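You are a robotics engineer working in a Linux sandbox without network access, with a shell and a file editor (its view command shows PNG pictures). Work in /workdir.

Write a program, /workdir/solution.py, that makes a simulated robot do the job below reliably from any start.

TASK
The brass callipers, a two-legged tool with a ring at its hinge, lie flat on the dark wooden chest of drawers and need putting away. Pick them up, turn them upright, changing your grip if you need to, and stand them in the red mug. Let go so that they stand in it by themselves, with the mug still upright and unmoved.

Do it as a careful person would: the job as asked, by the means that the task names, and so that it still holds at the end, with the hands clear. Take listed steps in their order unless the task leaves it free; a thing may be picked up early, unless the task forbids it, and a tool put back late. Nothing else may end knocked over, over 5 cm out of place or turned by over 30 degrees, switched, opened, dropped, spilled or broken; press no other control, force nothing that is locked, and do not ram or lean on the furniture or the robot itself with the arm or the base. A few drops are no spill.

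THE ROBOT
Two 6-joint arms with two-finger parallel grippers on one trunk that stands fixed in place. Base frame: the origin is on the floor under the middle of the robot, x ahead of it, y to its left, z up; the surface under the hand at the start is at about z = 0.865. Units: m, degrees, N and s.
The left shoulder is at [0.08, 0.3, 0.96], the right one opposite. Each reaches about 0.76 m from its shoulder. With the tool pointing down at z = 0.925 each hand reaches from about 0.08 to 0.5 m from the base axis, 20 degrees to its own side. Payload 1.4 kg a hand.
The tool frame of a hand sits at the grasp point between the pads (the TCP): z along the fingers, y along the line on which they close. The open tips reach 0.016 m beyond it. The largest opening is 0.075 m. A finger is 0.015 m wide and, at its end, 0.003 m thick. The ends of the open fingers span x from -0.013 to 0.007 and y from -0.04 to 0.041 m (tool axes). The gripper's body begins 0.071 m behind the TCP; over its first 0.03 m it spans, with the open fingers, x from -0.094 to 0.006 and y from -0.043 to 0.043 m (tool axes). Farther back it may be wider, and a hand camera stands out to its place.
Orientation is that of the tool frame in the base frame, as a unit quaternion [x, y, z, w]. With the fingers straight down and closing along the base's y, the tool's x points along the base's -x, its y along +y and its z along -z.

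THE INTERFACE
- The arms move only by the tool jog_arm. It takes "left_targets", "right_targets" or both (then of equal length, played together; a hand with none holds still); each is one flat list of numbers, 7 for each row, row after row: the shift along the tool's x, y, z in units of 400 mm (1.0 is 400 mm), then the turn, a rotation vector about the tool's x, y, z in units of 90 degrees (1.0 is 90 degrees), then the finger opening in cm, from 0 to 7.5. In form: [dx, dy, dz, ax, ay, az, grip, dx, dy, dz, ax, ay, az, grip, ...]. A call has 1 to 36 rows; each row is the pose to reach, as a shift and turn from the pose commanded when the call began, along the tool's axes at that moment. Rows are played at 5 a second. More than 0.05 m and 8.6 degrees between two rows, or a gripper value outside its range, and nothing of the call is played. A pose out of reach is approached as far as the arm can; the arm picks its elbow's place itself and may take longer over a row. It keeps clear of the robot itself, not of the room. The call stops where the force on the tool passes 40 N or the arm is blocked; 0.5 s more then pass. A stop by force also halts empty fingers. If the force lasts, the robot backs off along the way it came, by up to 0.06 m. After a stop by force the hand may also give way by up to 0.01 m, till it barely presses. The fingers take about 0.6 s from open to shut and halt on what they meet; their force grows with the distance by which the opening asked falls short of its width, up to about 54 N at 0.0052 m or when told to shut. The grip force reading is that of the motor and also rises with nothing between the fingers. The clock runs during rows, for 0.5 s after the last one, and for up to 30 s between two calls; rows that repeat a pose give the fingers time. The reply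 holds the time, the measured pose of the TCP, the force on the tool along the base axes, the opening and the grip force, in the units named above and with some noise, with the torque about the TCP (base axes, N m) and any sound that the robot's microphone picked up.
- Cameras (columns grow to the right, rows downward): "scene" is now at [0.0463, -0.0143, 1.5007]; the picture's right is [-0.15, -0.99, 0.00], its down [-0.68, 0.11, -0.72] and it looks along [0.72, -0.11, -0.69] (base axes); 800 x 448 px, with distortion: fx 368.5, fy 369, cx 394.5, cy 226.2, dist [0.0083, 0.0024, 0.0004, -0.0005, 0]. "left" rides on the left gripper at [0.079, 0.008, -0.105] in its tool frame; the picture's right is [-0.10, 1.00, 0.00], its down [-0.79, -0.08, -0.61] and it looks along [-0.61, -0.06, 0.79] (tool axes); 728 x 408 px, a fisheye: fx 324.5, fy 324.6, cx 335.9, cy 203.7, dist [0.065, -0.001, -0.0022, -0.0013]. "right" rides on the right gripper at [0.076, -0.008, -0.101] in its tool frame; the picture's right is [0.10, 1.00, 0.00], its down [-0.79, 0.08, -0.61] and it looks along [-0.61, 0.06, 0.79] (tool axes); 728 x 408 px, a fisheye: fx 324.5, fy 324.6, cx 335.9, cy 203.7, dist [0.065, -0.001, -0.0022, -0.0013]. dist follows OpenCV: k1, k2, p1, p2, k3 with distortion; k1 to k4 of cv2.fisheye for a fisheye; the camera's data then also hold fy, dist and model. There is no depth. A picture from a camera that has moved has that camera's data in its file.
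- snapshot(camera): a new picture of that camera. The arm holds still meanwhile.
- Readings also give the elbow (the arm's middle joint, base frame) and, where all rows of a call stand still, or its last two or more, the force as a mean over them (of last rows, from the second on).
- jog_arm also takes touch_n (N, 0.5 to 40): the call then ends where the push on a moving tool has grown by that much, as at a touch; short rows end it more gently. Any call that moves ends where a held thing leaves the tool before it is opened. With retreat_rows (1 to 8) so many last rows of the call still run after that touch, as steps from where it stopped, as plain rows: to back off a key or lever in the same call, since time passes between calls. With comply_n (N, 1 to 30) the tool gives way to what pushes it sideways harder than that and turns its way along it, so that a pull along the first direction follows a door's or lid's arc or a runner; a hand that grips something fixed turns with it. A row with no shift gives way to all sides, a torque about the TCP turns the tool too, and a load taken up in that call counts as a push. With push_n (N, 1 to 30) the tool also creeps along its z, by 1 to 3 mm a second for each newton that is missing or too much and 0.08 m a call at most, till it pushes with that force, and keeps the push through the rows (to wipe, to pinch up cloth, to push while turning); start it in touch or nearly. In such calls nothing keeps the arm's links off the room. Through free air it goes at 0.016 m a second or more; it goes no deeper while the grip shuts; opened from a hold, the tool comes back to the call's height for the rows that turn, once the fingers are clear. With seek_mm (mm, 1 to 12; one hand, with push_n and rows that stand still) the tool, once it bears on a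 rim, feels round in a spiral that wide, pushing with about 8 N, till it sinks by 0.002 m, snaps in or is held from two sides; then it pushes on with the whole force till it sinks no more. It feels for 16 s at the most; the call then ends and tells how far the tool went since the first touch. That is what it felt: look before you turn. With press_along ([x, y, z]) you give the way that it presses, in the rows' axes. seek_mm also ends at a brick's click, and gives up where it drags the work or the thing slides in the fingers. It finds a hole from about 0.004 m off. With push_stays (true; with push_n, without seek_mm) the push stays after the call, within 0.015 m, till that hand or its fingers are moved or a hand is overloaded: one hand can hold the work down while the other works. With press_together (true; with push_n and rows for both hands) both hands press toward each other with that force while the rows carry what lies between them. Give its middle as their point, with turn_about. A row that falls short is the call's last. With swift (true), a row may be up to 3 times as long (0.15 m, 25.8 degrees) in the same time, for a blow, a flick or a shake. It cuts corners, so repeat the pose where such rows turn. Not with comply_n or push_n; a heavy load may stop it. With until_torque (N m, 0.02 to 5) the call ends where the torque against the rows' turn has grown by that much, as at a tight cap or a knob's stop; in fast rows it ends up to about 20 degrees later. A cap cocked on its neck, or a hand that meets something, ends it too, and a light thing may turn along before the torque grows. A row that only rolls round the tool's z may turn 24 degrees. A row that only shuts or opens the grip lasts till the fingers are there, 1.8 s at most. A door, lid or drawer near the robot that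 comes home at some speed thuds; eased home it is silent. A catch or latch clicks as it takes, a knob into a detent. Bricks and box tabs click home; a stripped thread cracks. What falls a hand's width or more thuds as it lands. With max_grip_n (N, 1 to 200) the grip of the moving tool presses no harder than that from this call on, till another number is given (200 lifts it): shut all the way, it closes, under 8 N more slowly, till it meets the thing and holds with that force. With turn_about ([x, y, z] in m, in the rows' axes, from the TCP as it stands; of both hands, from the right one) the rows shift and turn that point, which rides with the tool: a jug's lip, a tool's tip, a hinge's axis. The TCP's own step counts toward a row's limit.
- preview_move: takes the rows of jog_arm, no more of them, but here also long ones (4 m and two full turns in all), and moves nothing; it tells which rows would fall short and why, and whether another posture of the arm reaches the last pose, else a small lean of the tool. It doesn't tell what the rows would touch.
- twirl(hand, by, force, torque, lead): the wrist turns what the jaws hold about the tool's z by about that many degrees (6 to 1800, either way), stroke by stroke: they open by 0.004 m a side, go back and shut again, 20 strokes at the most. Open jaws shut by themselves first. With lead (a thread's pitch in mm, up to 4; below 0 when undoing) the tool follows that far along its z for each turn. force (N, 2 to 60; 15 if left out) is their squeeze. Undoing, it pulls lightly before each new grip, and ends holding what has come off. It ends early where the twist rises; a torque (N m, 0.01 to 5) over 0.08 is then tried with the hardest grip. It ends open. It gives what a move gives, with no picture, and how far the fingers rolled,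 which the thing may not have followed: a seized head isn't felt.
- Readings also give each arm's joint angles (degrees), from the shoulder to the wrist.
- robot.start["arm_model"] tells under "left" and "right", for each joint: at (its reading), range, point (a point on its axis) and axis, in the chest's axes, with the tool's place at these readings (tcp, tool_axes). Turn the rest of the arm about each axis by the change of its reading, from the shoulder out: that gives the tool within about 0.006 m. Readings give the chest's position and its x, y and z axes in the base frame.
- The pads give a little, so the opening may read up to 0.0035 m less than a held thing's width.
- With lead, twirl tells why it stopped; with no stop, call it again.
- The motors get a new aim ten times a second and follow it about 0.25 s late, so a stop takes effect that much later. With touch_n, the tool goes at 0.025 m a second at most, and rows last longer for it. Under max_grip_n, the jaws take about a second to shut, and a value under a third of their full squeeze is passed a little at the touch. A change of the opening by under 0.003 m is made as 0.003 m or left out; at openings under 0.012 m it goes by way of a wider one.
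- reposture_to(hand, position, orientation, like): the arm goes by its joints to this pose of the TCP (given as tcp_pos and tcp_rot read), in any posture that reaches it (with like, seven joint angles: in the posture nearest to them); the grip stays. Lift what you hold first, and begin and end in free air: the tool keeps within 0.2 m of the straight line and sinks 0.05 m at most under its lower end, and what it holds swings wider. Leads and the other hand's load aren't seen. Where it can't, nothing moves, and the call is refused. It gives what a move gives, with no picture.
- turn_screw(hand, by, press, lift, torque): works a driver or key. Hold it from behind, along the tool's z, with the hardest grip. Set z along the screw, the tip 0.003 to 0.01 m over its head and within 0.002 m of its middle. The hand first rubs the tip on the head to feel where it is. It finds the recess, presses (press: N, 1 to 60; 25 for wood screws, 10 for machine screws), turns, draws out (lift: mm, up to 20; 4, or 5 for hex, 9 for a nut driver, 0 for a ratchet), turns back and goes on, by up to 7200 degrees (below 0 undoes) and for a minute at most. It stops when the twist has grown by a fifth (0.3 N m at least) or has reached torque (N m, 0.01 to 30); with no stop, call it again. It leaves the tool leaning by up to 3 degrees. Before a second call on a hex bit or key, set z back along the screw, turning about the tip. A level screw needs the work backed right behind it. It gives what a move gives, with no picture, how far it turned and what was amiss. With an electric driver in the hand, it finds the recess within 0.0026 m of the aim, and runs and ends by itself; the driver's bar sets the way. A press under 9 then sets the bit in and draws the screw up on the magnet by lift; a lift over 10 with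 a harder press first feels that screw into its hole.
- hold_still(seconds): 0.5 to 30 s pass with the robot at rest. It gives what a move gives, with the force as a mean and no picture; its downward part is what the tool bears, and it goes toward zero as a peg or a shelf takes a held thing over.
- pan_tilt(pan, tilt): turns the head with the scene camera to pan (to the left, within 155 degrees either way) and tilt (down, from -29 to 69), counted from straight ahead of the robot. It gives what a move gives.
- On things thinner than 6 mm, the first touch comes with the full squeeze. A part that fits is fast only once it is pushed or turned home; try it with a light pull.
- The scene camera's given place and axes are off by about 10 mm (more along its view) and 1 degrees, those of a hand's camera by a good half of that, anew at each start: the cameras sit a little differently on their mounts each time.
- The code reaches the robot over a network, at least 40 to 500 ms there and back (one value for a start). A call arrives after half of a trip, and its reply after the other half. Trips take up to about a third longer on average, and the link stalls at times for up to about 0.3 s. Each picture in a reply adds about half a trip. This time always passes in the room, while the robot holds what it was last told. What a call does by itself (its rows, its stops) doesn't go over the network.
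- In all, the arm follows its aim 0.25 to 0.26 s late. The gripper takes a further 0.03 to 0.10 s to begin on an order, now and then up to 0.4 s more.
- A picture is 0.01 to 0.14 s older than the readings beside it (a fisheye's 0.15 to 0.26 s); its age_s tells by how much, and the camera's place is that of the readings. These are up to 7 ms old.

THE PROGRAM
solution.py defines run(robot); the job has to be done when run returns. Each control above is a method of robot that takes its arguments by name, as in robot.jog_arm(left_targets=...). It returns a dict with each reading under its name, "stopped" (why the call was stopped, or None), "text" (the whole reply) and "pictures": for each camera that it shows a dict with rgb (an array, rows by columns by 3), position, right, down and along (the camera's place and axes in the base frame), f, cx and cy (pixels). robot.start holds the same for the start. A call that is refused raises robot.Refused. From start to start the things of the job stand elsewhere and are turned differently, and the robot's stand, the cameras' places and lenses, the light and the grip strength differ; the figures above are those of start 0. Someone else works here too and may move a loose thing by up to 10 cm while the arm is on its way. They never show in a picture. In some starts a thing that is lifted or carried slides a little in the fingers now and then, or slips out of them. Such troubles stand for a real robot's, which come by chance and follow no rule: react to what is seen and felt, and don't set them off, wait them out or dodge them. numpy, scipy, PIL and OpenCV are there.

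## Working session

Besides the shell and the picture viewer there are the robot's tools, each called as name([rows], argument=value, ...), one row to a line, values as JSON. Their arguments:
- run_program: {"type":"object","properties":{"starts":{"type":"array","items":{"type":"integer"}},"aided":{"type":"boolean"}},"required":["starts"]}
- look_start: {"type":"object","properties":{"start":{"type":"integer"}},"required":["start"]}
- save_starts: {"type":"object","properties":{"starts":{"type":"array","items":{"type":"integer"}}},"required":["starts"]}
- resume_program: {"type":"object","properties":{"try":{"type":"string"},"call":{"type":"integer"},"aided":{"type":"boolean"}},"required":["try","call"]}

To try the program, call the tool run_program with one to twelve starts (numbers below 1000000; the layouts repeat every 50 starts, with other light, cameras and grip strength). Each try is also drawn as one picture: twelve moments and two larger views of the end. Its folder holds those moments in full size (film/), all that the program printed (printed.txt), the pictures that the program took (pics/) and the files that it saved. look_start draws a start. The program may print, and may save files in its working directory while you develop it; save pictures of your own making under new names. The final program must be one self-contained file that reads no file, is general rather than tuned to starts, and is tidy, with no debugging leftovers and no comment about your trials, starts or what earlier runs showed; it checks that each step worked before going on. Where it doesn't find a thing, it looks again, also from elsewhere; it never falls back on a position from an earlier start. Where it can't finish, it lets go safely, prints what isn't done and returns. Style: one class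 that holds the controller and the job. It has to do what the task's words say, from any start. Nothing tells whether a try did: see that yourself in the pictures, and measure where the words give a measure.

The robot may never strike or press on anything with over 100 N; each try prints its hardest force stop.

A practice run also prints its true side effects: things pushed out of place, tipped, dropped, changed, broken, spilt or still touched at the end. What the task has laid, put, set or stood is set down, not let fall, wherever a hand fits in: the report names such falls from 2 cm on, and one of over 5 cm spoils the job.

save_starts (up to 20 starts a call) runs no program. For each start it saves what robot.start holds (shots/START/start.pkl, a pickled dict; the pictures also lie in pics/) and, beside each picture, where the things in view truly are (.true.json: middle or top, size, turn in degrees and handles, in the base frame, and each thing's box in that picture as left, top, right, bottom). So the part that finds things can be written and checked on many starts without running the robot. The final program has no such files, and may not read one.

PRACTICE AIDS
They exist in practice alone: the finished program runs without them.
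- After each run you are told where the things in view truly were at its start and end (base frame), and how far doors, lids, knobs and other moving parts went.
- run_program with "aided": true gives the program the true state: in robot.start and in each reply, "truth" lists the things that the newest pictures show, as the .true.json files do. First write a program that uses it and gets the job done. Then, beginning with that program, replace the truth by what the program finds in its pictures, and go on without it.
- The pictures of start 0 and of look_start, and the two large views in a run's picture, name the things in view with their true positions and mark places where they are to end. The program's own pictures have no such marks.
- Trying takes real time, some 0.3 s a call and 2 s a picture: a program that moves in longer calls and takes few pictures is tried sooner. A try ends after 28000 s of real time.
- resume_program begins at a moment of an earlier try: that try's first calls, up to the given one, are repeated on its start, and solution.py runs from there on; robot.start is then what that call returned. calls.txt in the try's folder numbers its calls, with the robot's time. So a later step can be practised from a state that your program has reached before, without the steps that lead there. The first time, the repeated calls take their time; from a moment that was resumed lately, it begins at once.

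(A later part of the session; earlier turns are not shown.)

```bash
cd /workdir; cat dev/src/a_head.py
```

```text
"""Stand the brass callipers, ring up, in the red mug.

The callipers are carried by their hinge, taken from above so that the legs hang down once the
hand is level.  Where the hinge is beyond such a grip they are first drawn nearer by the legs.
Things are found by fitting their outlines to the pictures, and the free hand's camera guides
the tips into the mug.  After every slide or setback the job goes on from a fresh look.

A pose is a place and a matrix of axes; a load is the callipers' pose in the tool frame.
Units are metres and degrees.
"""
from collections import namedtuple
from contextlib import suppress
from itertools import product

import cv2
import numpy as np
from scipy import ndimage, signal
from scipy.spatial.transform import Rotation

TOP = 0.865                       # height of the chest's top
UP = np.array([0.0, 0.0, 1.0])
SIDE = {'left': 1, 'right': -1}
OTHER = {'left': 'right', 'right': 'left'}
SHOULDER = {hand: np.array([0.06, 0.3 * side, 0.96]) for hand, side in SIDE.items()}
HAND_EYE = np.array([0.079, 0.0, -0.105])     # a hand's camera in its tool frame
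WRIST = np.array([-0.044, 0.0, -0.1665])      # and its wrist


# ------------------------------------------------------------------------------------ geometry

def turn(axis, degrees):
    """Rotation matrices about one base axis, for a number or an array of angles."""
    angle = np.radians(np.asarray(degrees, float))
    vector = angle.reshape(-1, 1) * np.eye(3)['xyz'.index(axis)]
    return Rotation.from_rotvec(vector).as_matrix().reshape(angle.shape + (3, 3))


def orient(yaw, tilt):
    """Tool axes with the fingers tilted from straight down toward the heading yaw."""
    return turn('z', yaw) @ turn('y', -np.asarray(tilt, float)) @ np.diag([-1.0, 1.0, -1.0])


def rotation(vector):
    return Rotation.from_rotvec(vector, degrees=True).as_matrix()


def rotation_vector(matrix):
    return Rotation.from_matrix(matrix).as_rotvec(degrees=True)


def carry(points, pos, rot):
    """Points of a body in the base frame, for one pose of it or for an array of poses."""
    return np.asarray(points) @ np.swapaxes(rot, -1, -2) + np.asarray(pos)[..., None, :]


def carry_balls(balls, pos, rot):
    """The same for balls (x, y, z, radius) and one pose."""
    return np.c_[carry(balls[:, :3], pos, rot), balls[:, 3]]


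def unit(vector):
    return vector / np.linalg.norm(vector, axis=-1, keepdims=True)


def heading(vector):
    return np.degrees(np.arctan2(vector[..., 1], vector[..., 0]))


def wrap(degrees):
    return (degrees + 180) % 360 - 180


def circle(centre, radius, axis, count=32):
    """Points of a circle round one of the axes."""
    angle = np.linspace(0, 2 * np.pi, count, endpoint=False)[:, None]
    first, second = np.roll(np.eye(3), -'xyz'.index(axis), 0)[1:]
    return np.asarray(centre) + radius * (np.cos(angle) * first + np.sin(angle) * second)


def joint_margin(hand, pos, rot):
    """Degrees that the tightest joint has left at these tool poses; negative out of reach."""
    wrist = pos + rot @ WRIST - SHOULDER[hand]
    x, y, z = np.moveaxis(turn('z', -heading(wrist)) @ rot, -1, 0)
    pitch = np.arctan2(z[..., 0], z[..., 2]) % (2 * np.pi)
    out = np.hypot(wrist[..., 0], wrist[..., 1]) - 0.02 - 0.074 * np.sin(pitch)
    rise = wrist[..., 2] - 0.074 * np.cos(pitch)
    upper, lower = 0.264, 0.2523
    cosine = (out ** 2 + rise ** 2 - upper ** 2 - lower ** 2) / (2 * upper * lower)
    bend = np.arccos(np.clip(cosine, -1, 1))
    shoulder = np.arctan2(out, rise) - np.arctan2(lower * np.sin(bend), upper + lower * cosine)
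    nod = np.degrees(pitch - shoulder - bend) - 13.76
    across = np.stack([np.cos(pitch), 0 * pitch, -np.sin(pitch)], -1)
    roll = np.degrees(np.arctan2((y * across).sum(-1), (x * across).sum(-1)))
    swing = np.degrees(np.arcsin(np.clip(z[..., 1], -1, 1)))
    return np.min([np.degrees(bend) - 10, 155 - np.degrees(bend), 88 - abs(nod),
                   80 - abs(swing), 118 - abs(roll)], 0)


# -------------------------------------------------------------------------------------- shapes
# A shape is a list of convex parts, each given by points.  The callipers' frame sits in the
# hinge, x toward the ring and z across their flat; the mug's sits under its middle.

LEG_LENGTH = 0.1295
HINGE_RADIUS = 0.0112
LEG = [(-0.004, 0.0048, 0.0036), (-0.0965, 0.0213, 0.0036), (-LEG_LENGTH, 0.0248, 0.0018)]
CALLIPERS = [np.vstack([circle([x, side * y, 0], r, 'x', 12) for x, y, r in LEG[i:i + 2]])
             for side in (1, -1) for i in (0, 1)]
CALLIPERS += [np.vstack([circle([0, 0, z], HINGE_RADIUS, 'z') for z in (0.003, 0.004)]),
              np.vstack([circle([x, 0, 0], 0.0043, 'x', 12) for x in (0.005, 0.0325)])]
TIPS = np.array([-LEG_LENGTH, 0, 0])
BALANCE = np.array([-0.035, 0, 0])
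CALLIPERS_BALLS = np.array([(x, side * y, 0, r) for side in (1, -1) for x, y, r in (
    (0.043, 0, 0.016), (0.02, 0, 0.006), (0, 0, 0.011), (-0.03, 0.009, 0.004),
    (-0.06, 0.015, 0.004), (-0.095, 0.021, 0.004), (-LEG_LENGTH, 0.025, 0.002))])
LYING_HEIGHT = TOP + 0.005

MUG_RADIUS, MUG_HEIGHT, MUG_DEPTH = 0.039, 0.095, 0.088
MUG_RIM = [circle([0, 0, MUG_HEIGHT], MUG_RADIUS, 'z', 48)]
MUG_WALL = [np.vstack([circle([0, 0, 0], MUG_RADIUS - 0.004, 'z', 48),
                       circle([0, 0, 0.005], MUG_RADIUS, 'z', 48), MUG_RIM[0]])]


def finger_ends(gap):
    """The last 30 mm of both fingers, in the tool frame."""
    sections = [(0.016, 0.003, 0.004, 0.0026), (0.0145, -0.0054, 0.0066, 0.0026),
                (0.006, -0.0138, 0.0066, 0.004), (-0.016, -0.0285, 0.0066, 0.0086)]
    return [np.array([[x, side * (gap / 2 + y), z] for z, back, front, thick in sections
                      for x in (back, front) for y in (0, thick)]) for side in (1, -1)]


def hand_balls(gap):
    """Balls (x, y, z, radius) that cover a hand and its camera; the fingertips come first."""
    fingers = [(x, side * (gap / 2 + y), z, r) for x, y, z, r in (
        (0, 0.002, 0.009, 0.007), (-0.008, 0.004, -0.014, 0.015), (-0.016, 0.006, -0.048, 0.024),
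        (-0.044, 0.004, -0.044, 0.014)) for side in (1, -1)]
    rails = [(x, side * y, z, r) for x, y, z, r in (
        (-0.02, 0.03, -0.085, 0.026), (-0.056, 0.033, -0.069, 0.015), (-0.084, 0.033, -0.069, 0.015))
        for side in (1, -1)]
    body = [(-0.08, 0, -0.073, 0.02), (-0.044, 0, -0.11, 0.05), (-0.044, 0, -0.17, 0.05),
            (0.04, 0, -0.115, 0.015), (0.087, 0, -0.113, 0.022)]
    return np.array(fingers + rails + body)


# -------------------------------------------------------------------------------------- vision

def view_of(picture):
    """A picture with its camera as arrays."""
    axes = np.array([picture['right'], picture['down'], picture['along']], float).T
    left, _, right = np.linalg.svd(axes)
    return {'rgb': picture['rgb'].astype(np.float32), 'rot': left @ right,
            'pos': np.array(picture['position'], float),
            'focal': np.array([picture['f'], picture.get('fy', picture['f'])]),
            'centre': np.array([picture['cx'], picture['cy']]),
            'dist': list(picture.get('dist', [])) + [0.0] * 5,
            'fisheye': picture.get('model') == 'fisheye'}


def project(view, points):
    """The pixels at which the camera sees these points."""
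    x, y, z = np.moveaxis((points - view['pos']) @ view['rot'], -1, 0)
    k = view['dist']
    if view['fisheye']:
        radius = np.hypot(x, y) + 1e-12
        angle = np.arctan2(radius, z)
        gain = angle * np.polyval([k[3], k[2], k[1], k[0], 1], np.minimum(angle, 1.4) ** 2) / radius
        u, v = x * gain, y * gain
    else:
        x, y = x / np.maximum(z, 1e-3), y / np.maximum(z, 1e-3)
        square = x * x + y * y
        gain = np.polyval([k[4], k[1], k[0], 1], np.minimum(square, 3))
        u = x * gain + 2 * k[2] * x * y + k[3] * (square + 2 * x * x)
        v = y * gain + 2 * k[3] * x * y + k[2] * (square + 2 * y * y)
    return np.stack([u, v], -1) * view['focal'] + view['centre']


def sample(image, pixels, outside=0.0):
    """The image's values at these pixels."""
    if image.ndim == 3:
        return np.stack([sample(plane, pixels, outside) for plane in np.moveaxis(image, -1, 0)], -1)
    return ndimage.map_coordinates(image, [pixels[..., 1], pixels[..., 0]], order=1, cval=outside)


def plane_grid(xs, ys, z):
    x, y = np.meshgrid(xs, ys, indexing='ij')
    return np.stack([x, y, np.full_like(x, z)], -1)


def wood_colour(view):
    """The middle colour of the brown that the camera sees on the work top, or None."""
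    grid = plane_grid(np.arange(0.40, 0.70, 0.005), np.arange(-0.40, 0.25, 0.005), TOP)
    colours = sample(view['rgb'], project(view, grid)).reshape(-1, 3)
    r, g, b = colours.T
    brown = (r - b > 0.4 * r + 5) & (g - b > 0.15 * (r - b)) & (g - b < 0.63 * (r - b))
    return np.median(colours[brown], 0) if brown.sum() > 300 else None


def colour_maps(view, wood):
    """How much each pixel looks like brass, red or white glaze, a finger and so on, 0 to 1."""
    r, g, b = np.moveaxis(cv2.GaussianBlur(view['rgb'], (0, 0), 0.6), -1, 0)
    yellow = g - b - (r - b) * (wood[1] - wood[2]) / (wood[0] - wood[2])
    brass = np.minimum(yellow, 2 * (r - g)) / (r + g + 60) / 0.09
    red = np.minimum(-yellow / (r + 40) / 0.2, (r - g) / (r + 20) / 0.5)
    white = (np.minimum(g, b) - wood[2]) / (1.5 * wood[0])
    tint = (np.maximum(r, g) - b) / (wood[0] - wood[2])
    finger = np.minimum(1.15 - tint / 0.8, 1.7 - g / wood[0])
    clutter = np.maximum(np.minimum(1.5 - tint / 0.5, 2 - g / wood[1]),
                         abs(yellow) / (r + g + 60) / 0.12)
    maps = {'brass': brass, 'red': red, 'white': white, 'finger': finger, 'clutter': clutter,
            'warm': (r - b) / (r + 15)}
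    return {name: np.clip(image, 0, 1).astype(np.float32) for name, image in maps.items()}


def silhouette(view, parts, pos, rot, spacing=3.0):
    """Points round a shape as the camera sees it, and their outward normals in the picture."""
    eye = (view['pos'] - pos) @ rot
    middle = np.vstack(parts).mean(0) - eye
    ahead = unit(middle)
    right = unit(np.cross(ahead, [0.31, 0.52, 0.79]))
    frame = np.stack([right, np.cross(ahead, right), ahead], -1)

    def flatten(points):
        local = (points - eye) @ frame
        return (local[:, :2] / local[:, 2:] * view['focal'][0]).astype(np.float32)

    hulls = [part[cv2.convexHull(flatten(part), returnPoints=False)[:, 0]] for part in parts]
    flats = [flatten(hull) for hull in hulls]
    points, tangents = [], []
    for hull, flat in zip(hulls, flats):
        edges = np.roll(hull, -1, 0) - hull
        ends = np.r_[0, np.cumsum(np.linalg.norm(np.roll(flat, -1, 0) - flat, axis=1))]
        where = np.interp(np.arange(0.5, ends[-1], spacing), ends, np.arange(len(ends)))
        index = where.astype(int) % len(hull)
        along = hull[index] + edges[index] * (where % 1)[:, None]
        keep = [all(cv2.pointPolygonTest(other, p.tolist(), True) < 0.3 for other in flats
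                    if other is not flat) for p in flatten(along)]
        points.append(along[keep])
        tangents.append(unit(edges[index][keep]))
    points, tangents = np.vstack(points), np.vstack(tangents)
    step = unit(project(view, carry(points + 1e-4 * tangents, pos, rot))
                - project(view, carry(points, pos, rot)))
    return points, np.stack([step[:, 1], -step[:, 0]], -1)


def fit_outline(view, layers, pos, rot, spread, reaches):
    """Move a shape till its outline lies on the edges of the pictures that go with it.

    layers holds (image, parts) pairs, spread the expected error of the given pose (three
    shifts, three turns, base axes) and reaches how many pixels to search in each round.
    Gives the pose and, for each layer, the share of the outline that found its edge.
    """
    spread = np.asarray(spread, float)

    def place(x):
        return pos + x[:3] * spread[:3], rotation(x[3:6] * spread[3:]) @ rot

    x = np.zeros(7)               # the pose's change, then how far blur moves all edges out
    for reach in reaches:
        offsets = np.arange(-reach - 1, reach + 1.1, 0.25)
        rows, misses, strengths = [], [], []
        for image, parts in layers:
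            points, normals = silhouette(view, parts, *place(x))
            pixels = project(view, carry(points, *place(x)))
            lines = pixels[:, None] + normals[:, None] * offsets[:, None]
            profile = sample(image, lines, np.nan)
            drop = np.nan_to_num(profile[:, :-8] - profile[:, 8:])
            drop = ndimage.gaussian_filter1d(drop, 1.5, axis=1)
            best = np.argmax(drop * np.exp(-0.5 * (offsets[4:-4] / reach) ** 2), 1)
            misses.append(offsets[4:-4][best] - 0.5 * x[6])
            strengths.append(np.clip((drop.max(1) - 0.08) / 0.15, 0, 1))
            moved = [project(view, carry(points, *place(x + 0.01 * e))) for e in np.eye(7)[:6]]
            outward = ((moved - pixels) * normals).sum(-1).T / 0.01
            rows.append(np.c_[outward, np.full(len(best), 0.5)])
        slope, miss, strength = np.vstack(rows), np.hstack(misses), np.hstack(strengths)
        step = np.zeros(7)
        for scale in np.linspace(reach, max(0.7, reach / 4), 5):
            weight = strength / (1 + ((miss - slope @ step) / scale) ** 2) ** 2 / 2
            weighted = slope.T * weight
            step = np.linalg.solve(weighted @ slope + np.eye(7), weighted @ miss - x)
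        x += step
    shares = [np.mean(s * (abs(m - r @ step) < 1.5)) for r, m, s in zip(rows, misses, strengths)]
    return *place(x), shares


def search_callipers(view, brass, xs, ys, yaws, step=0.002):
    """The best match of callipers lying with the hinge within xs and ys: score, place, heading."""
    pad = 0.15
    grid = plane_grid(np.arange(xs[0] - pad, xs[1] + pad, step),
                      np.arange(ys[0] - pad, ys[1] + pad, step), LYING_HEIGHT)
    flat = cv2.GaussianBlur(sample(brass, project(view, grid)), (0, 0), 1.0)
    border = int(pad / step)
    hinges = np.argwhere(cv2.blur(flat, (5, 5))[border:-border, border:-border] > 0.25) + border
    along = np.linspace(-0.045, -0.122, 12)
    spine = np.interp(-along, [-x for x, _, _ in LEG], [y for _, y, _ in LEG])
    lines = [np.c_[along, spine], np.c_[along, -spine]]
    lines.append(np.c_[np.linspace(-0.008, 0.025, 12), np.zeros(12)])
    flanks = np.array([0.011, 0.011, 0.018])[:, None, None] * [0, 1]
    probes = np.array([lines, lines + flanks, lines - flanks])
    best = (0.0, None, None)
    for yaw in yaws if len(hinges) else []:
        shifts = np.rint(probes @ turn('z', yaw)[:2, :2].T / step).astype(int)
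        cells = hinges[:, None, None, None] + shifts
        values = flat[cells[..., 0], cells[..., 1]]
        ridge = (values[:, 0] - values[:, 1:].max(1)).mean(-1)
        score = (ridge.min(-1) + ridge.mean(-1)) / 2
        if score.max() > best[0]:
            best = (score.max(), grid[tuple(hinges[score.argmax()])], yaw)
    return best


def search_mug(view, maps, places):
    """The best match of the mug standing at one of these places: score and place."""
    facing = turn('z', heading(view['pos'] - places))
    ring = circle([0, 0, 0], 1, 'z', 16)
    near = ring[ring[:, 0] > 0.3] * MUG_RADIUS
    wall = np.vstack([near + z * UP for z in (0.015, 0.045, 0.075)])
    beside = [[0, side * (MUG_RADIUS + 0.012), z] for side in (1, -1) for z in (0.02, 0.05, 0.08)]
    mouth = ring * (MUG_RADIUS - 0.006) + MUG_HEIGHT * UP

    def mean(name, points):
        return sample(maps[name], project(view, carry(points, places, facing))).mean(-1)

    score = (mean('red', wall) - mean('red', beside) - mean('red', mouth)
             + np.minimum(mean('white', mouth), 0.5)) / 1.5
    return score.max(), places[score.argmax()]


def handle_headings(view, red, mug):
    """The headings in which the mug's handle may point: where it is seen, or else hidden."""
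    headings = np.arange(0, 360, 10)
    bow = [[r, 0, z] for r, z in ((0.056, 0.081), (0.066, 0.073), (0.071, 0.058), (0.068, 0.042),
                                  (0.058, 0.028))]
    pixels = project(view, carry(bow, mug, turn('z', headings)))
    body = cv2.convexHull(project(view, MUG_WALL[0] + mug).astype(np.float32))
    open_to_view = np.array([[cv2.pointPolygonTest(body, p.tolist(), True) < -2 for p in row]
                             for row in pixels])
    seen = sample(ndimage.maximum_filter(red, 3), pixels)
    score = ((np.minimum(seen, 0.6) - 0.3) * open_to_view).sum(1)
    return headings[score > score.max() - 0.65]


def front_edge(view):
    """Where the top ends toward the robot: a glint with the top drawer's dark gap below it."""
    xs = np.arange(0.22, 0.52, 0.001)
    scores = []
    for slope in np.arange(-0.048, 0.05, 0.006):
        grid = plane_grid(xs, np.arange(-0.2, 0.16, 0.004), TOP)
        grid[..., 0] += slope * grid[..., 1]
        light = np.log(sample(view['rgb'], project(view, grid), np.nan).sum(-1) + 10)
        ridge = np.nan_to_num(light[3:-3] - (light[:-6] + light[6:]) / 2)
        line = np.clip(ridge, -0.15, 0.15).mean(1)
        scores.append(line[14:] - ndimage.minimum_filter1d(line, 7)[:-14])
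    score = max(scores, key=np.max)
    return xs[17:-3][score > 0.85 * score.max()].max() - 0.005


def shelf_corner(view, white, edge):
    """The near corner of the pale shelf that rises from the top's left end."""
    ys = np.arange(0.0, 0.5, 0.002)
    pale = sample(white, project(view, plane_grid(edge + np.arange(0.2, 0.42, 0.01), ys, TOP)), 1)
    stretch = ndimage.minimum_filter1d(np.median(pale, 0), 15, origin=-7)[:-15]
    return np.array([edge + 0.13, ys[np.argmax(stretch > 0.7 * stretch.max())] - 0.01])


def finger_offset(view, image, pos, rot, gap):
    """How far from their read place the camera shows its own fingers, or None."""
    parts = finger_ends(gap)
    points, normals = silhouette(view, parts, pos, rot, 5)
    across, ahead = np.arange(-0.018, 0.0181, 0.002), np.arange(-0.024, 0.0241, 0.006)
    shifts = np.stack(np.meshgrid(across, across, ahead), -1).reshape(-1, 3) @ view['rot'].T
    pixels = project(view, carry(points, pos + shifts, rot))
    score = (sample(image, pixels - 3 * normals) - sample(image, pixels + 3 * normals)).mean(1)
    found, _, (share,) = fit_outline(view, [(image, parts)], pos + shifts[score.argmax()], rot,
                                     [0.01] * 3 + [0.5] * 3, (6, 4, 2))
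    return found - pos if share > 0.45 else None


def match_callipers(view, brass, pos, rot, shown=LEG_LENGTH):
    """How well callipers in each of these poses match, from the ring to this far down the legs."""
    down = np.linspace(0.012, shown - 0.003, 14)
    spine = np.interp(down, [-x for x, _, _ in LEG], [y for _, y, _ in LEG])
    probes = np.vstack([np.c_[-down, spine], np.c_[-down, -spine], [[0.015, 0], [0.025, 0]]])
    points = carry(np.c_[probes, np.zeros(len(probes))], pos, rot)
    axis = rot[..., None, :, 0]
    aside = unit(np.cross(axis, points - view['pos'])) * 0.011

    def seen(where):
        return sample(brass, project(view, where))

    score = (seen(points) - (seen(points + aside) + seen(points - aside)) / 2).mean(-1)
    if shown < LEG_LENGTH:
        return score
    ends = points[..., [13, 27], :]
    return score + 0.2 * (seen(ends) - seen(ends - 0.007 * axis)).mean(-1)


def find_held(view, brass, tips, axes):
    """The tips' place, the axes and the share of outline found, for hanging callipers.

    The pads keep them from twisting: a fit that twists far has laid both legs on one.
    """
    ahead = unit((tips - view['pos']) * [1, 1, 0])
    aside, lean = (a.reshape(-1, 1) for a in np.meshgrid(
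        np.arange(-0.03, 0.0301, 0.0015), np.arange(-8, 9, 2)))
    rot = rotation(lean * ahead) @ axes
    fits = []
    for height in np.arange(-0.028, 0.015, 0.007):
        pos = tips + aside * np.cross(ahead, UP) + height * UP - rot @ TIPS
        best = match_callipers(view, brass, pos, rot).argmax()
        fits.append(fit_outline(view, [(brass, CALLIPERS)], pos[best], rot[best],
                                [0.003] * 3 + [2, 2, 1.2], (4, 3, 2, 2)))

    def merit(fit):
        twist = abs(rotation_vector(axes.T @ fit[1])[0])
        return fit[2][0] + match_callipers(view, brass, *fit[:2]) - max(0, twist - 3.5) / 10

    pos, rot, (share,) = max(fits, key=merit)
    return pos + rot @ TIPS, rot, share


def find_gripped(view, brass, hinge, axes):
    """The hinge's place, the axes and the share of outline found, from the holding hand's camera.

    The hinge stays between the fingertips, so its distance from the camera is kept.  A pose far
    from the given one has to fit clearly better than one close to it.
    """
    hinge, axes = (hinge - view['pos']) @ view['rot'], view['rot'].T @ axes
    local = {**view, 'pos': np.zeros(3), 'rot': np.eye(3)}
    pitch, roll, down = (a.ravel() for a in np.meshgrid(
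        np.arange(-44, 45, 4), np.arange(-24, 25, 3), np.arange(-0.021, 0.0091, 0.002)))
    pos, rot = hinge + down[:, None] * [0, 1, 0], axes @ turn('z', roll) @ turn('y', pitch)
    best = match_callipers(local, brass, pos, rot, 0.06).argmax()
    close, far = (fit_outline(local, [(brass, CALLIPERS)], *guess,
                              [0.002, 0.002, 0.0001, 3, 0.5, 3], (9, 9, 6, 4, 2))
                  for guess in ((hinge, axes), (pos[best], rot[best])))
    pos, rot, (share,) = far if far[2][0] > close[2][0] + 0.06 else close
    return view['pos'] + view['rot'] @ pos, view['rot'] @ rot, share


def legs_in_mouth(view, maps, mug, axes):
    """Whether both legs cross the white of the mug's mouth and neither hangs before its wall."""
    mouth = mug + MUG_HEIGHT * UP
    back = unit((view['pos'] - mug) * [1, 1, 0])
    aside = np.cross(UP, back)
    band = (mouth + np.arange(-0.034, 0.0341, 0.001)[:, None, None] * aside
            + np.arange(0, 0.0061, 0.0015)[:, None] * axes[:, 0])
    profile = np.median(sample(maps['warm'], project(view, band)), 1)
    legs = len(signal.find_peaks(profile, prominence=0.28)[0])
    wall = (mouth + MUG_RADIUS * (turn('z', np.arange(-70, 71, 2)) @ back)[:, None]
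            - np.arange(0.004, 0.011, 0.002)[:, None] * UP)
    outside = sample(maps['brass'], project(view, wall)).mean(1).max() > 0.3
    one_behind_the_other = abs(axes[:, 1] @ aside) < 0.25
    return legs >= (1 if one_behind_the_other else 2) and not outside


def stands_in_mug(view, maps, mug):
    """Whether the picture shows brass in the mug's mouth and the hinge end sticking out of it."""
    way, lean, spin, back = np.array(list(product(
        range(0, 360, 5), range(0, 35, 2), (-24, -8, 8, 24, 90), (-0.005, 0.008, 0.02)))).T
    rot = turn('z', way) @ turn('y', lean - 90) @ turn('x', spin)
    tips = mug + (MUG_HEIGHT - MUG_DEPTH) * UP - back[:, None] * turn('z', way)[..., 0]
    above = match_callipers(view, maps['brass'], tips - rot @ TIPS, rot, shown=0.04).max()
    span = np.arange(-0.03, 0.0301, 0.002)
    grid = plane_grid(span, span, MUG_HEIGHT)
    mouth = mug + grid[np.hypot(grid[..., 0], grid[..., 1]) < 0.03]
    dull, bright = np.percentile(sample(maps['brass'], project(view, mouth)), (25, 92))
    CallipersJob.log('standing', above + 1.5 * (bright - dull), above)  # DEV
    return above + 1.5 * (bright - dull) > 0.7
```

```bash
cd /workdir; sed -n 1,470p dev/src/b_job.py
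```

```text
# ----------------------------------------------------------------------------------------- job

PINCH = np.array([0.0, 0.0, 0.016])     # the middle between the fingertips, in the tool frame

# A spot to grip: its place on the callipers, the fingers' turn and opening, the widths that
# they may close to, and their greatest tilt.
Spot = namedtuple('Spot', 'place slant opening widths steepest')
HINGE = Spot(np.zeros(3), 0, 0.046, (0.016, 0.026), 22)
LEG_SPOTS = [Spot(np.array([x, side * y, 0]), -10 * side, 0.034, (0.003, 0.013), 42)
             for x, y in ((-0.075, 0.0175), (-0.09, 0.020)) for side in (1, -1)]
Grip = namedtuple('Grip', 'hand spot facing tilt')      # facing: 0 toward the ring, 180 the tips
Hold = namedtuple('Hold', 'hand taken load')            # taken: the tool's pose as it gripped

ATTEMPTS = 16
LOW = TOP + 0.05                        # a hand under this height rises before it travels
HOVER = 0.06                            # how far the tips pass above the mug's rim
HELD_UP = 0.012                         # a tool this far above its command is resting on something
RING_AT_REST = np.array([[0.064, 0, 0.16, 0.012]])      # as a ball, from under the mug's middle
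BEST_TILT = 10                          # lays the ends of the fingers flat on the top
EMPTY = 0.003                           # fingers shut farther than this hold nothing
FIRST_PULLS = ((0, 0, 0), (-0.03, 0, 0), (-0.06, 0, 0), (0, 0.04, 0), (0, -0.04, 0))
ASIDES = (0, 8, -8, 16, -16, 25, 35, 45, -25)   # how far the hand may turn from its arm at the mug
MAP_XS, MAP_YS = np.arange(0.2, 0.95, 0.003), np.arange(-0.75, 0.45, 0.003)


class Setback(Exception):
    """A step did not work; the job goes on from a fresh look."""


def between(start, end, step, swing):
    """Evenly spaced poses after start up to end, at most step (m) and swing (degrees) apart."""
    shift, spin = end[0] - start[0], rotation_vector(end[1] @ start[1].T)
    count = int(np.ceil(max(1, np.linalg.norm(shift) / step, np.linalg.norm(spin) / swing)))
    return [(start[0] + shift * part, rotation(spin * part) @ start[1])
            for part in np.arange(1, count + 1) / count]


def along_path(start, path, step=0.02, swing=5):
    """The places and the axes of such poses all along a path."""
    poses = []
    for first, second in zip([start, *path], path):
        poses += between(first, second, step, swing)
    return np.array([pos for pos, _ in poses]), np.array([rot for _, rot in poses])


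def short_of(wanted, actual):
    """By how much actual falls short of wanted; zero where it does not."""
    return np.maximum(0, wanted - actual)


def blend(sightings):
    """The vector that best fits these (vector, rows that weigh its error) pairs."""
    return np.linalg.lstsq(np.vstack([rows for _, rows in sightings]),
                           np.hstack([rows @ vector for vector, rows in sightings]), rcond=None)[0]


def grip_pose(hinge, yaw, grip, height=0.0):
    """Tool poses with the fingertips at a height over a spot of the lying callipers."""
    rot = orient(yaw + grip.facing + grip.spot.slant, grip.tilt)
    return hinge + turn('z', yaw) @ grip.spot.place + (height - 0.005) * UP - rot @ PINCH, rot


def as_load(tool, hinge, axes):
    """The load for callipers seen in this pose; the pads hold the hinge's disc square to them."""
    pos, rot = tool
    along = axes[:, 0] @ rot
    flat = unit(np.cross(along, [0, 1, 0]))
    return (hinge - pos) @ rot * [1, 0, 1], np.stack([along, np.cross(flat, along), flat], -1)


class CallipersJob:
    """The controller and the job."""

    def __init__(self, robot):
        self.robot = robot
        self.readings = robot.start
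        self.aim = {hand: self.pose(hand) for hand in SIDE}
        self.opening = {hand: 0.075 for hand in SIDE}
        self.wood = dict.fromkeys(('scene', *SIDE), (80.0, 45.0, 15.0))
        self.mount = {}                   # by hand: where its camera shows the tool, tool axes
        self.scene_shift = np.zeros(3)    # brings the scene camera's places to the arm's
        self.mug = None
        self.columns = None               # mug and handle as upright cylinders (x, y, radius, top)
        self.edge = None                  # x of the top's front edge
        self.shelf = None                 # x and y of the corner of what stands at its left end
        self.clutter = None               # map of the top: distance to the nearest other thing
        self.pale = None                  # map of the top: where brass is hard to see
        self.map_origin = None
        self.berth = 0.06                 # room to keep; less once scene_shift is known
        self.failed_grips = []
        self.hold = None

    # ----------------------------------------------------------------------------------- motion

    def pose(self, hand):
        return (np.array(self.readings[hand + '_tcp_pos']),
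                Rotation.from_quat(self.readings[hand + '_tcp_rot']).as_matrix())

    def gap(self, hand):
        return self.readings[hand + '_finger_gap']

    def move(self, hand, path, step=0.035, swing=7, rest=0, exact=True, **options):
        """Go through the poses of path in straight lines.

        A stop on the way is a setback; if exact, so is a pose that is out of reach.
        """
        poses = list(zip(*along_path(self.aim[hand], path, step, swing)))
        poses += poses[-1:] * rest
        while poses:
            batch, poses = poses[:36], poses[36:]
            origin, axes = self.aim[hand]
            rows = [np.r_[(pos - origin) @ axes / 0.4, rotation_vector(axes.T @ rot) / 90,
                          self.opening[hand] * 100] for pos, rot in batch]
            self.readings = self.robot.jog_arm(**{hand + '_targets': np.ravel(rows).tolist()},
                                               **options)
            self.aim[hand] = batch[-1]
            if self.readings['stopped'] or 'out of reach' in self.readings['text']:
                self.aim[hand] = self.pose(hand)
                if self.readings['stopped'] or exact:
                    raise Setback(self.readings['stopped'] or f'the {hand} arm fell short')

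    def shift(self, hand, by, **options):
        pos, rot = self.aim[hand]
        self.move(hand, [(pos + by, rot)], **options)

    def lag(self, hand):
        """How far the soft joints leave the tool from its command."""
        return self.pose(hand)[0] - self.aim[hand][0]

    def settle(self, hand, within=0.002, rounds=3):
        """Bring the tool to the pose last commanded, by commanding beyond it."""
        goal = self.aim[hand]
        for _ in range(rounds):
            pos, rot = self.pose(hand)
            miss, askew = goal[0] - pos, goal[1] @ rot.T
            if np.linalg.norm(miss) > 0.05:
                raise Setback(f'the {hand} arm did not get to its aim')
            if np.linalg.norm(miss) < within and np.linalg.norm(rotation_vector(askew)) < 1.5:
                return
            self.move(hand, [(self.aim[hand][0] + 0.85 * miss, askew @ self.aim[hand][1])], rest=1)

    def steer(self, hand, place, within=None):
        """Go to a place from where the tool really is, then make up for its lag sideways."""
        self.shift(hand, place - self.pose(hand)[0], step=0.008)
        for _ in range(3 if within else 0):
            pos, rot = self.pose(hand)
            aside = (place - pos) @ rot[:, 1]
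            if abs(aside) < within:
                return
            self.shift(hand, aside * rot[:, 1], rest=1)

    def set_opening(self, hand, opening, **options):
        self.opening[hand] = opening
        self.move(hand, [self.aim[hand]], rest=2, **options)

    def rise(self, hand, height):
        """Go straight up, tilting the fingers outward only as far as the wrist needs."""
        pos, rot = self.aim[hand]
        outward = turn('z', heading(pos - SHOULDER[hand]))
        path = []
        for up in (height / 3, height):
            rots = outward @ turn('y', -np.linspace(0, min(200 * up, 20), 9)) @ outward.T @ rot
            margins = np.minimum(joint_margin(hand, pos + up * UP, rots), 7)
            path.append((pos + up * UP, rots[margins.argmax()]))
        self.move(hand, path, step=0.015, exact=False)

    def room(self, pos, rot, balls):
        """The least distance from a body's balls to the mug and the shelf, for each pose."""
        centres = carry(balls[:, :3], pos, rot)
        beside = np.linalg.norm(centres[..., None, :2] - self.columns[:, :2], axis=-1)
        above = centres[..., None, 2] - self.columns[:, 3]
        mug = np.hypot(np.maximum(beside - self.columns[:, 2], 0), np.maximum(above, 0)).min(-1)
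        shelf = np.linalg.norm(np.maximum(self.shelf - centres[..., :2], 0), axis=-1)
        return (np.minimum(mug, shelf) - balls[:, 3]).min(-1)

    def travel(self, hand, goal, load=None, exact=True):
        """Go to a pose by the first of a few routes that is within reach and clear of things."""
        start = self.aim[hand]
        balls = hand_balls(self.opening[hand])
        if load is not None:
            balls = np.vstack([balls, carry_balls(CALLIPERS_BALLS, *load)])

        def drawn_in(pose, up, back, straighten=0.0):
            out = (pose[0] - SHOULDER[hand]) * [1, 1, 0]
            easy = orient(heading(out), max(25, np.degrees(np.arccos(-pose[1][2, 2]))))
            rot = rotation(straighten * rotation_vector(easy @ pose[1].T)) @ pose[1]
            return pose[0] + up * UP - back * unit(out), rot

        detours = [(0.05, 0.02), (0.02, 0.07), (0.10, 0.05), (0.07, 0.12), (0.15, 0.10),
                   (0.06, 0.04, 0.5), (0.10, 0.05, 1), (0.15, 0.10, 1)]
        firsts, lasts = ([[]] + [[drawn_in(pose, *detour)] for detour in detours]
                         for pose in (start, goal))
        best, best_rating = None, -0.015 if exact else -np.inf
        for first, last in sorted(product(firsts, lasts), key=lambda pair: len(pair[0] + pair[1])):
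            route = first + last + [goal]
            pos, rot = along_path(start, route)
            least = min(3, joint_margin(hand, *start), joint_margin(hand, *goal)) - 0.5
            rating = min(0, joint_margin(hand, pos, rot).min() - least) / 100
            if self.mug is not None:
                ends = min(self.berth, self.room(*start, balls), self.room(*goal, balls))
                rating += min(0, self.room(pos, rot, balls).min() - ends + 0.002)
            lowest = (carry(balls[:, :3], pos, rot)[..., 2] - balls[:, 3]).min(-1)
            rating += min(0, lowest.min() - min(lowest[0], lowest[-1], TOP + 0.04) + 0.003)
            if rating > best_rating:
                best, best_rating = route, rating
            if rating == 0:
                break
        if best is None:
            raise Setback(f'no clear way for the {hand} hand')
        self.move(hand, best, exact=exact)

    def park(self, hand, out=0.0):
        """Take an empty hand up and then back beside the trunk, out of the head's view."""
        pos = self.pose(hand)[0]
        home = np.array([0.25, (0.36 + out) * SIDE[hand], 0.99]), orient(0, 15)
        if np.linalg.norm(pos - home[0]) < 0.025:
            return
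        if pos[2] < LOW:
            self.rise(hand, LOW + 0.02 - pos[2])
        self.travel(hand, home, exact=False)
        if np.linalg.norm(self.lag(hand)) > 0.012:
            self.aim[hand] = self.pose(hand)

    # ---------------------------------------------------------------------------------- looking

    def look(self, camera):
        """A new picture, with the camera's place put right as far as it is known, and its maps."""
        view = view_of(self.robot.snapshot(camera=camera)['pictures'][camera])
        wood = wood_colour(view)
        if wood is not None:
            self.wood[camera] = wood
        maps = colour_maps(view, self.wood[camera])
        if camera == 'scene':
            view['pos'] += self.scene_shift
        elif camera in self.mount:
            view['pos'] -= self.pose(camera)[1] @ self.mount[camera]
        return view, maps

    def find_mug(self, view, maps, near=None):
        """The middle of the mug's mouth and its axes as this picture shows them, or None."""
        if near is None:
            places = plane_grid(self.edge + np.arange(0, 0.5, 0.006),
                                self.shelf[1] + np.arange(-0.9, 0.03, 0.006), TOP)
            spread, least = [0.015, 0.015, 0.001, 0.5, 0.5, 0.01], (0.42, 0.5)
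        else:
            ray, span = unit(near - view['pos']), np.arange(-0.06, 0.061, 0.004)
            aside = unit(np.cross(ray, UP))
            shifts = np.stack(np.meshgrid(span[5::5], span, span), -1)
            places = near + shifts @ [ray, aside, np.cross(aside, ray)]
            spread, least = [0.02, 0.02, 0.015, 4, 4, 0.01], (0.3, 0.3)
        score, place = search_mug(view, maps, places.reshape(-1, 3))
        if score < 0.4:
            return None
        layers = [(maps['red'], MUG_WALL), (maps['white'], MUG_RIM)]
        place, axes, shares = fit_outline(view, layers, place, np.eye(3), spread,
                                          (5, 3, 2) if near is None else (10, 7, 5, 3, 2))
        self.log('mug', round(score, 2), place, rotation_vector(axes), shares)  # DEV
        return (place + MUG_HEIGHT * axes[:, 2], axes) if all(np.greater(shares, least)) else None

    def note_mug(self, view, maps):
        """Bring the mug's place up to date from a scene picture; tells whether it was seen."""
        found = self.find_mug(view, maps)
        if found is None:
            return False
        place = found[0] - MUG_HEIGHT * UP
        if self.mug is None or np.linalg.norm(place - self.mug) > 0.008:
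            ways = turn('z', handle_headings(view, maps['red'], place))[:, :2, 0]
            handle = [[*(place[:2] + way * out), 0.013, TOP + 0.087]
                      for way, out in product(ways, (0.05, 0.065))]
            self.columns = np.array([[*place[:2], MUG_RADIUS, TOP + MUG_HEIGHT], *handle])
        self.mug = place
        return True

    def look_at_mug(self, camera):
        """A new picture and its maps, with the camera's place reckoned from the mug; or None."""
        view, maps = self.look(camera)
        if camera == 'scene':
            return (view, maps) if self.note_mug(view, maps) else None
        mug = self.find_mug(view, maps, self.mug)
        if mug is None:
            return None
        view['pos'] = self.mug + MUG_HEIGHT * UP + (view['pos'] - mug[0]) @ mug[1]
        view['rot'] = mug[1].T @ view['rot']
        return view, maps

    def mug_has_moved(self, view, maps):
        before = self.mug
        return self.note_mug(view, maps) and np.linalg.norm(self.mug - before) > 0.008

    def find_lying(self, view, maps):
        """The hinge's place and the heading of the lying callipers in a scene picture, or None."""
        xs, ys = (self.edge - 0.01, self.edge + 0.5), (-0.68, 0.36)
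        score, hinge, yaw = search_callipers(view, maps['brass'], xs, ys, np.arange(-180, 180, 3))
        if score < 0.15:
            return None
        hinge, axes, (share,) = fit_outline(
            view, [(maps['brass'], CALLIPERS)], hinge, turn('z', yaw),
            [0.01, 0.01, 0.001, 0.5, 0.5, 5], (3, 2, 2))
        self.log('lying', round(score, 2), hinge, heading(axes[:, 0]), share)  # DEV
        return (np.r_[hinge[:2], LYING_HEIGHT], heading(axes[:, 0])) if share > 0.65 else None

    def map_top(self, view, maps, hinge, yaw):
        """Map how far each place on the top is from other things, and where it is pale."""
        grid = plane_grid(MAP_XS, MAP_YS, TOP)
        pixels = project(view, grid)
        self.map_origin = grid[0, 0]
        own = carry(CALLIPERS_BALLS[:, :3], hinge, turn('z', yaw))
        apart = np.linalg.norm(grid[..., None, :] - own, axis=-1) - CALLIPERS_BALLS[:, 3]
        other = (apart.min(-1) > 0.018) & (grid[..., 0] > self.edge + 0.02)
        taken = (cv2.GaussianBlur(sample(maps['clutter'], pixels, 1), (0, 0), 0.8) > 0.5) & other
        self.clutter = ndimage.distance_transform_edt(~taken) * 0.003
        self.pale = ((sample(maps['white'], pixels) > 0.3) & other).astype(float)
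        self.keep('map', (taken, self.pale, self.edge, hinge, yaw, self.columns))  # DEV

    def on_map(self, layer, points):
        return sample(layer, (points - self.map_origin)[..., 1::-1] / 0.003)

    def shift_scene(self, offset):
        """Move all that the head has seen, and will see, to where a hand finds it."""
        self.scene_shift = self.scene_shift + offset
        self.map_origin = self.map_origin + offset
        self.mug = self.mug + offset
        self.columns[:, :2] += offset[:2]
        self.shelf = self.shelf + offset[:2]
        self.edge += offset[0]
        self.berth = 0.035

    def survey(self):
        """Look over the top with both hands aside: the lying callipers, or None if they stand."""
        for pan, tilt, out in ((0, 55, 0), (20, 48, 0.08), (-25, 60, 0.08), (0, 42, 0.14)):
            for hand in SIDE:
                self.park(hand, out)
            if abs(np.subtract(self.readings['head pan, tilt'], (pan, tilt))).max() > 1.5:
                self.readings = self.robot.pan_tilt(pan=pan, tilt=tilt)
            view, maps = self.look('scene')
            self.edge = front_edge(view)
            self.shelf = shelf_corner(view, maps['white'], self.edge)
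            self.log('edge', self.edge, 'shelf', self.shelf)  # DEV
            if not self.note_mug(view, maps):
                continue
            if stands_in_mug(view, maps, self.mug):
                return None
            lying = self.find_lying(view, maps)
            if lying is not None:
                self.map_top(view, maps, *lying)
                return lying
        raise Setback('the mug or the callipers are not to be seen')

    def inspect(self, hand, hinge, yaw):
        """The pose of the lying callipers as the hand's own camera shows it.

        They lie level, so a slope of theirs is really the hand's, and their place allows for it.
        """
        view, maps = self.look(hand)
        pos, rot = self.pose(hand)
        if hand not in self.mount:
            offset = finger_offset(view, maps['finger'], pos, rot, self.gap(hand))
            if offset is None:
                raise Setback('the hand camera does not show the fingers clearly')
            self.mount[hand] = offset @ rot
            view['pos'] -= offset
            self.log('mount', self.mount[hand])  # DEV
        xs, ys = hinge[:2, None] + [-0.06, 0.06]
        yaws = yaw + np.arange(-16, 17, 2)
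        score, place, turned = search_callipers(view, maps['brass'], xs, ys, yaws)
        if score > 0.2:
            place, axes, (share,) = fit_outline(
                view, [(maps['brass'], CALLIPERS)], place, turn('z', turned),
                [0.02, 0.02, 0.012, 3, 3, 5], (12, 10, 7, 5, 3, 2))
            self.log('inspect', round(score, 2), place, rotation_vector(axes @ turn('z', -yaw)), share)  # DEV
            if share > 0.55:
                return pos + turn('z', heading(axes[:, 0])) @ axes.T @ (place - pos), axes
        raise Setback('the callipers are not where they were seen')

    def follow(self, hand, hinge, axes, shown):
        """Their pose from close by, where only so much of the legs is sure to show."""
        view, maps = self.look(hand)
        span = np.arange(-0.016, 0.0161, 0.002)
        places = hinge + plane_grid(span, span, 0).reshape(-1, 3)
        scores = match_callipers(view, maps['brass'], places, axes, shown)
        place, found, (share,) = fit_outline(
            view, [(maps['brass'], CALLIPERS)], places[scores.argmax()], axes,
            [0.01, 0.01, 0.002, 1, 1, 3], (12, 9, 6, 4, 2))
        self.log('follow', round(scores.max(), 2), place, place - hinge, rotation_vector(found @ axes.T), share)  # DEV
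        if share < 0.22:
            raise Setback('the callipers are not where they were seen')
        return place, found

    # --------------------------------------------------------------------------------- planning

    def grip_fits(self, hinge, yaw, grip, room):
        """Whether the hand can come down on callipers in these poses with this grip."""
        pos, rot = grip_pose(hinge, yaw, grip)
        return ((joint_margin(grip.hand, pos, rot) > 4)
                & (joint_margin(grip.hand, pos + 0.02 * UP, rot) > 2)
                & (self.room(pos, rot, hand_balls(grip.spot.opening)) > room))

    def hinge_tilt(self, hand, hinge, yaw, most, spare, room=0.015):
        """The best tilt up to most for taking the hinge with reach to spare; infinite for none."""
        farther = hinge + spare * unit((hinge - SHOULDER[hand]) * [1, 1, 0])
        tilts = np.full(np.shape(yaw), np.inf)
        for tilt in sorted(range(2, most + 1, 2), key=lambda tilt: -abs(tilt - BEST_TILT + 0.5)):
            grip = Grip(hand, HINGE, 0, tilt)
            fits = self.grip_fits(hinge, yaw, grip, room) & self.grip_fits(farther, yaw, grip, 0)
            tilts = np.where(fits, tilt, tilts)
        pose = grip_pose(hinge, yaw, Grip(hand, HINGE, 0, 0))
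        tips = carry(hand_balls(HINGE.opening)[:2, :3], *pose)
        return np.where(self.on_map(self.clutter, tips).min(-1) > 0.008, tilts, np.inf)

    def standing_pose(self, hand, load, spares=(0.02, 0.012, 0.004)):
        """The tool pose that holds the callipers' tips in the mug's mouth, or None.

        They lean a little away from the hand, so that they have only a short way to the rim,
        and so far that the fingers never point above level.  Some reach is left to spare, and
        where it can be, the ring comes to rest clear of the shelf.
        """
        least_lean = np.degrees(np.arctan2(load[1][2, 0], -load[1][0, 0]))
        outward = heading(self.mug - SHOULDER[hand])
        ways = outward - SIDE[hand] * np.array(ASIDES)
        rooms = ((0.025, 0), (0.015, 0), (0.015, -np.inf), (0.006, -np.inf))
        for spare, (hand_room, ring_room), lean, way in product(spares, rooms, (11, 7), ways):
            axes = turn('z', way) @ turn('y', max(lean, least_lean) - 90)
            rot = axes @ load[1].T
            pos = self.entry(axes) - rot @ (load[0] + load[1] @ TIPS)
            ends = pos + np.outer([-MUG_DEPTH, HOVER, HOVER], UP)
            ends[2] += spare * turn('z', outward)[:, 0]
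            if (joint_margin(hand, ends, rot).min() > 2
                    and self.room(ends[0], rot, hand_balls(0.05)[4:]) > hand_room
                    and self.room(self.mug, turn('z', way), RING_AT_REST) > ring_room):
                return pos, rot
        return None

    def carriers(self):
        """For each hand that can reach the mug, the most tilt with which it may take the hinge."""
        most = {}
        for spare in (0.02, 0.008):
            for hand, tilt in product(SIDE, (16, 12, 8)):
                rot = orient(0, tilt)
                load = PINCH + 0.005 * rot[2], rot.T
                if hand not in most and self.standing_pose(hand, load, [spare]):
                    most[hand] = tilt
            if most:
                return most
        raise Setback('the mug is out of reach')

    def entry(self, axes):
        """Where the tips are to enter the mouth so that the legs end just short of the rim."""
        ahead = unit(np.cross(axes[:, 1], UP))
        slope = axes[:, 0] @ ahead / axes[2, 0]
        off_centre = np.clip(0.021 - MUG_DEPTH * slope, -0.013, 0.005)
        return self.mug + MUG_HEIGHT * UP + off_centre * ahead

    def slide_goals(self, carriers, hinge, yaw):
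        """Free places and headings for the callipers, each with its cost.

        First those where a carrier can take the hinge, then those that lead toward them.
        All leave room for a finger on either side of it.
        """
        steps = np.arange(-0.24, 0.241, 0.015)
        dx, dy, spin = (a.ravel() for a in np.meshgrid(steps, steps, np.arange(-100, 101, 10)))
        goals, yaws = hinge + np.c_[dx, dy, 0 * dx], yaw + spin
        balls = np.vstack([CALLIPERS_BALLS, [(0, side * 0.025, 0, 0.005) for side in (1, -1)]])
        points = carry(balls[:, :3], goals, turn('z', yaws))
        free = (self.on_map(self.clutter, points) - balls[:, 3]).min(-1)
        inside = points[..., 0].min(-1) - self.edge
        balance = np.minimum(goals[:, 0], (goals + turn('z', yaws) @ BALANCE)[:, 0]) - self.edge
        good = (free > 0.006) & (inside > -0.025) & (balance > 0.045)
        goals, yaws = goals[good], yaws[good]
```

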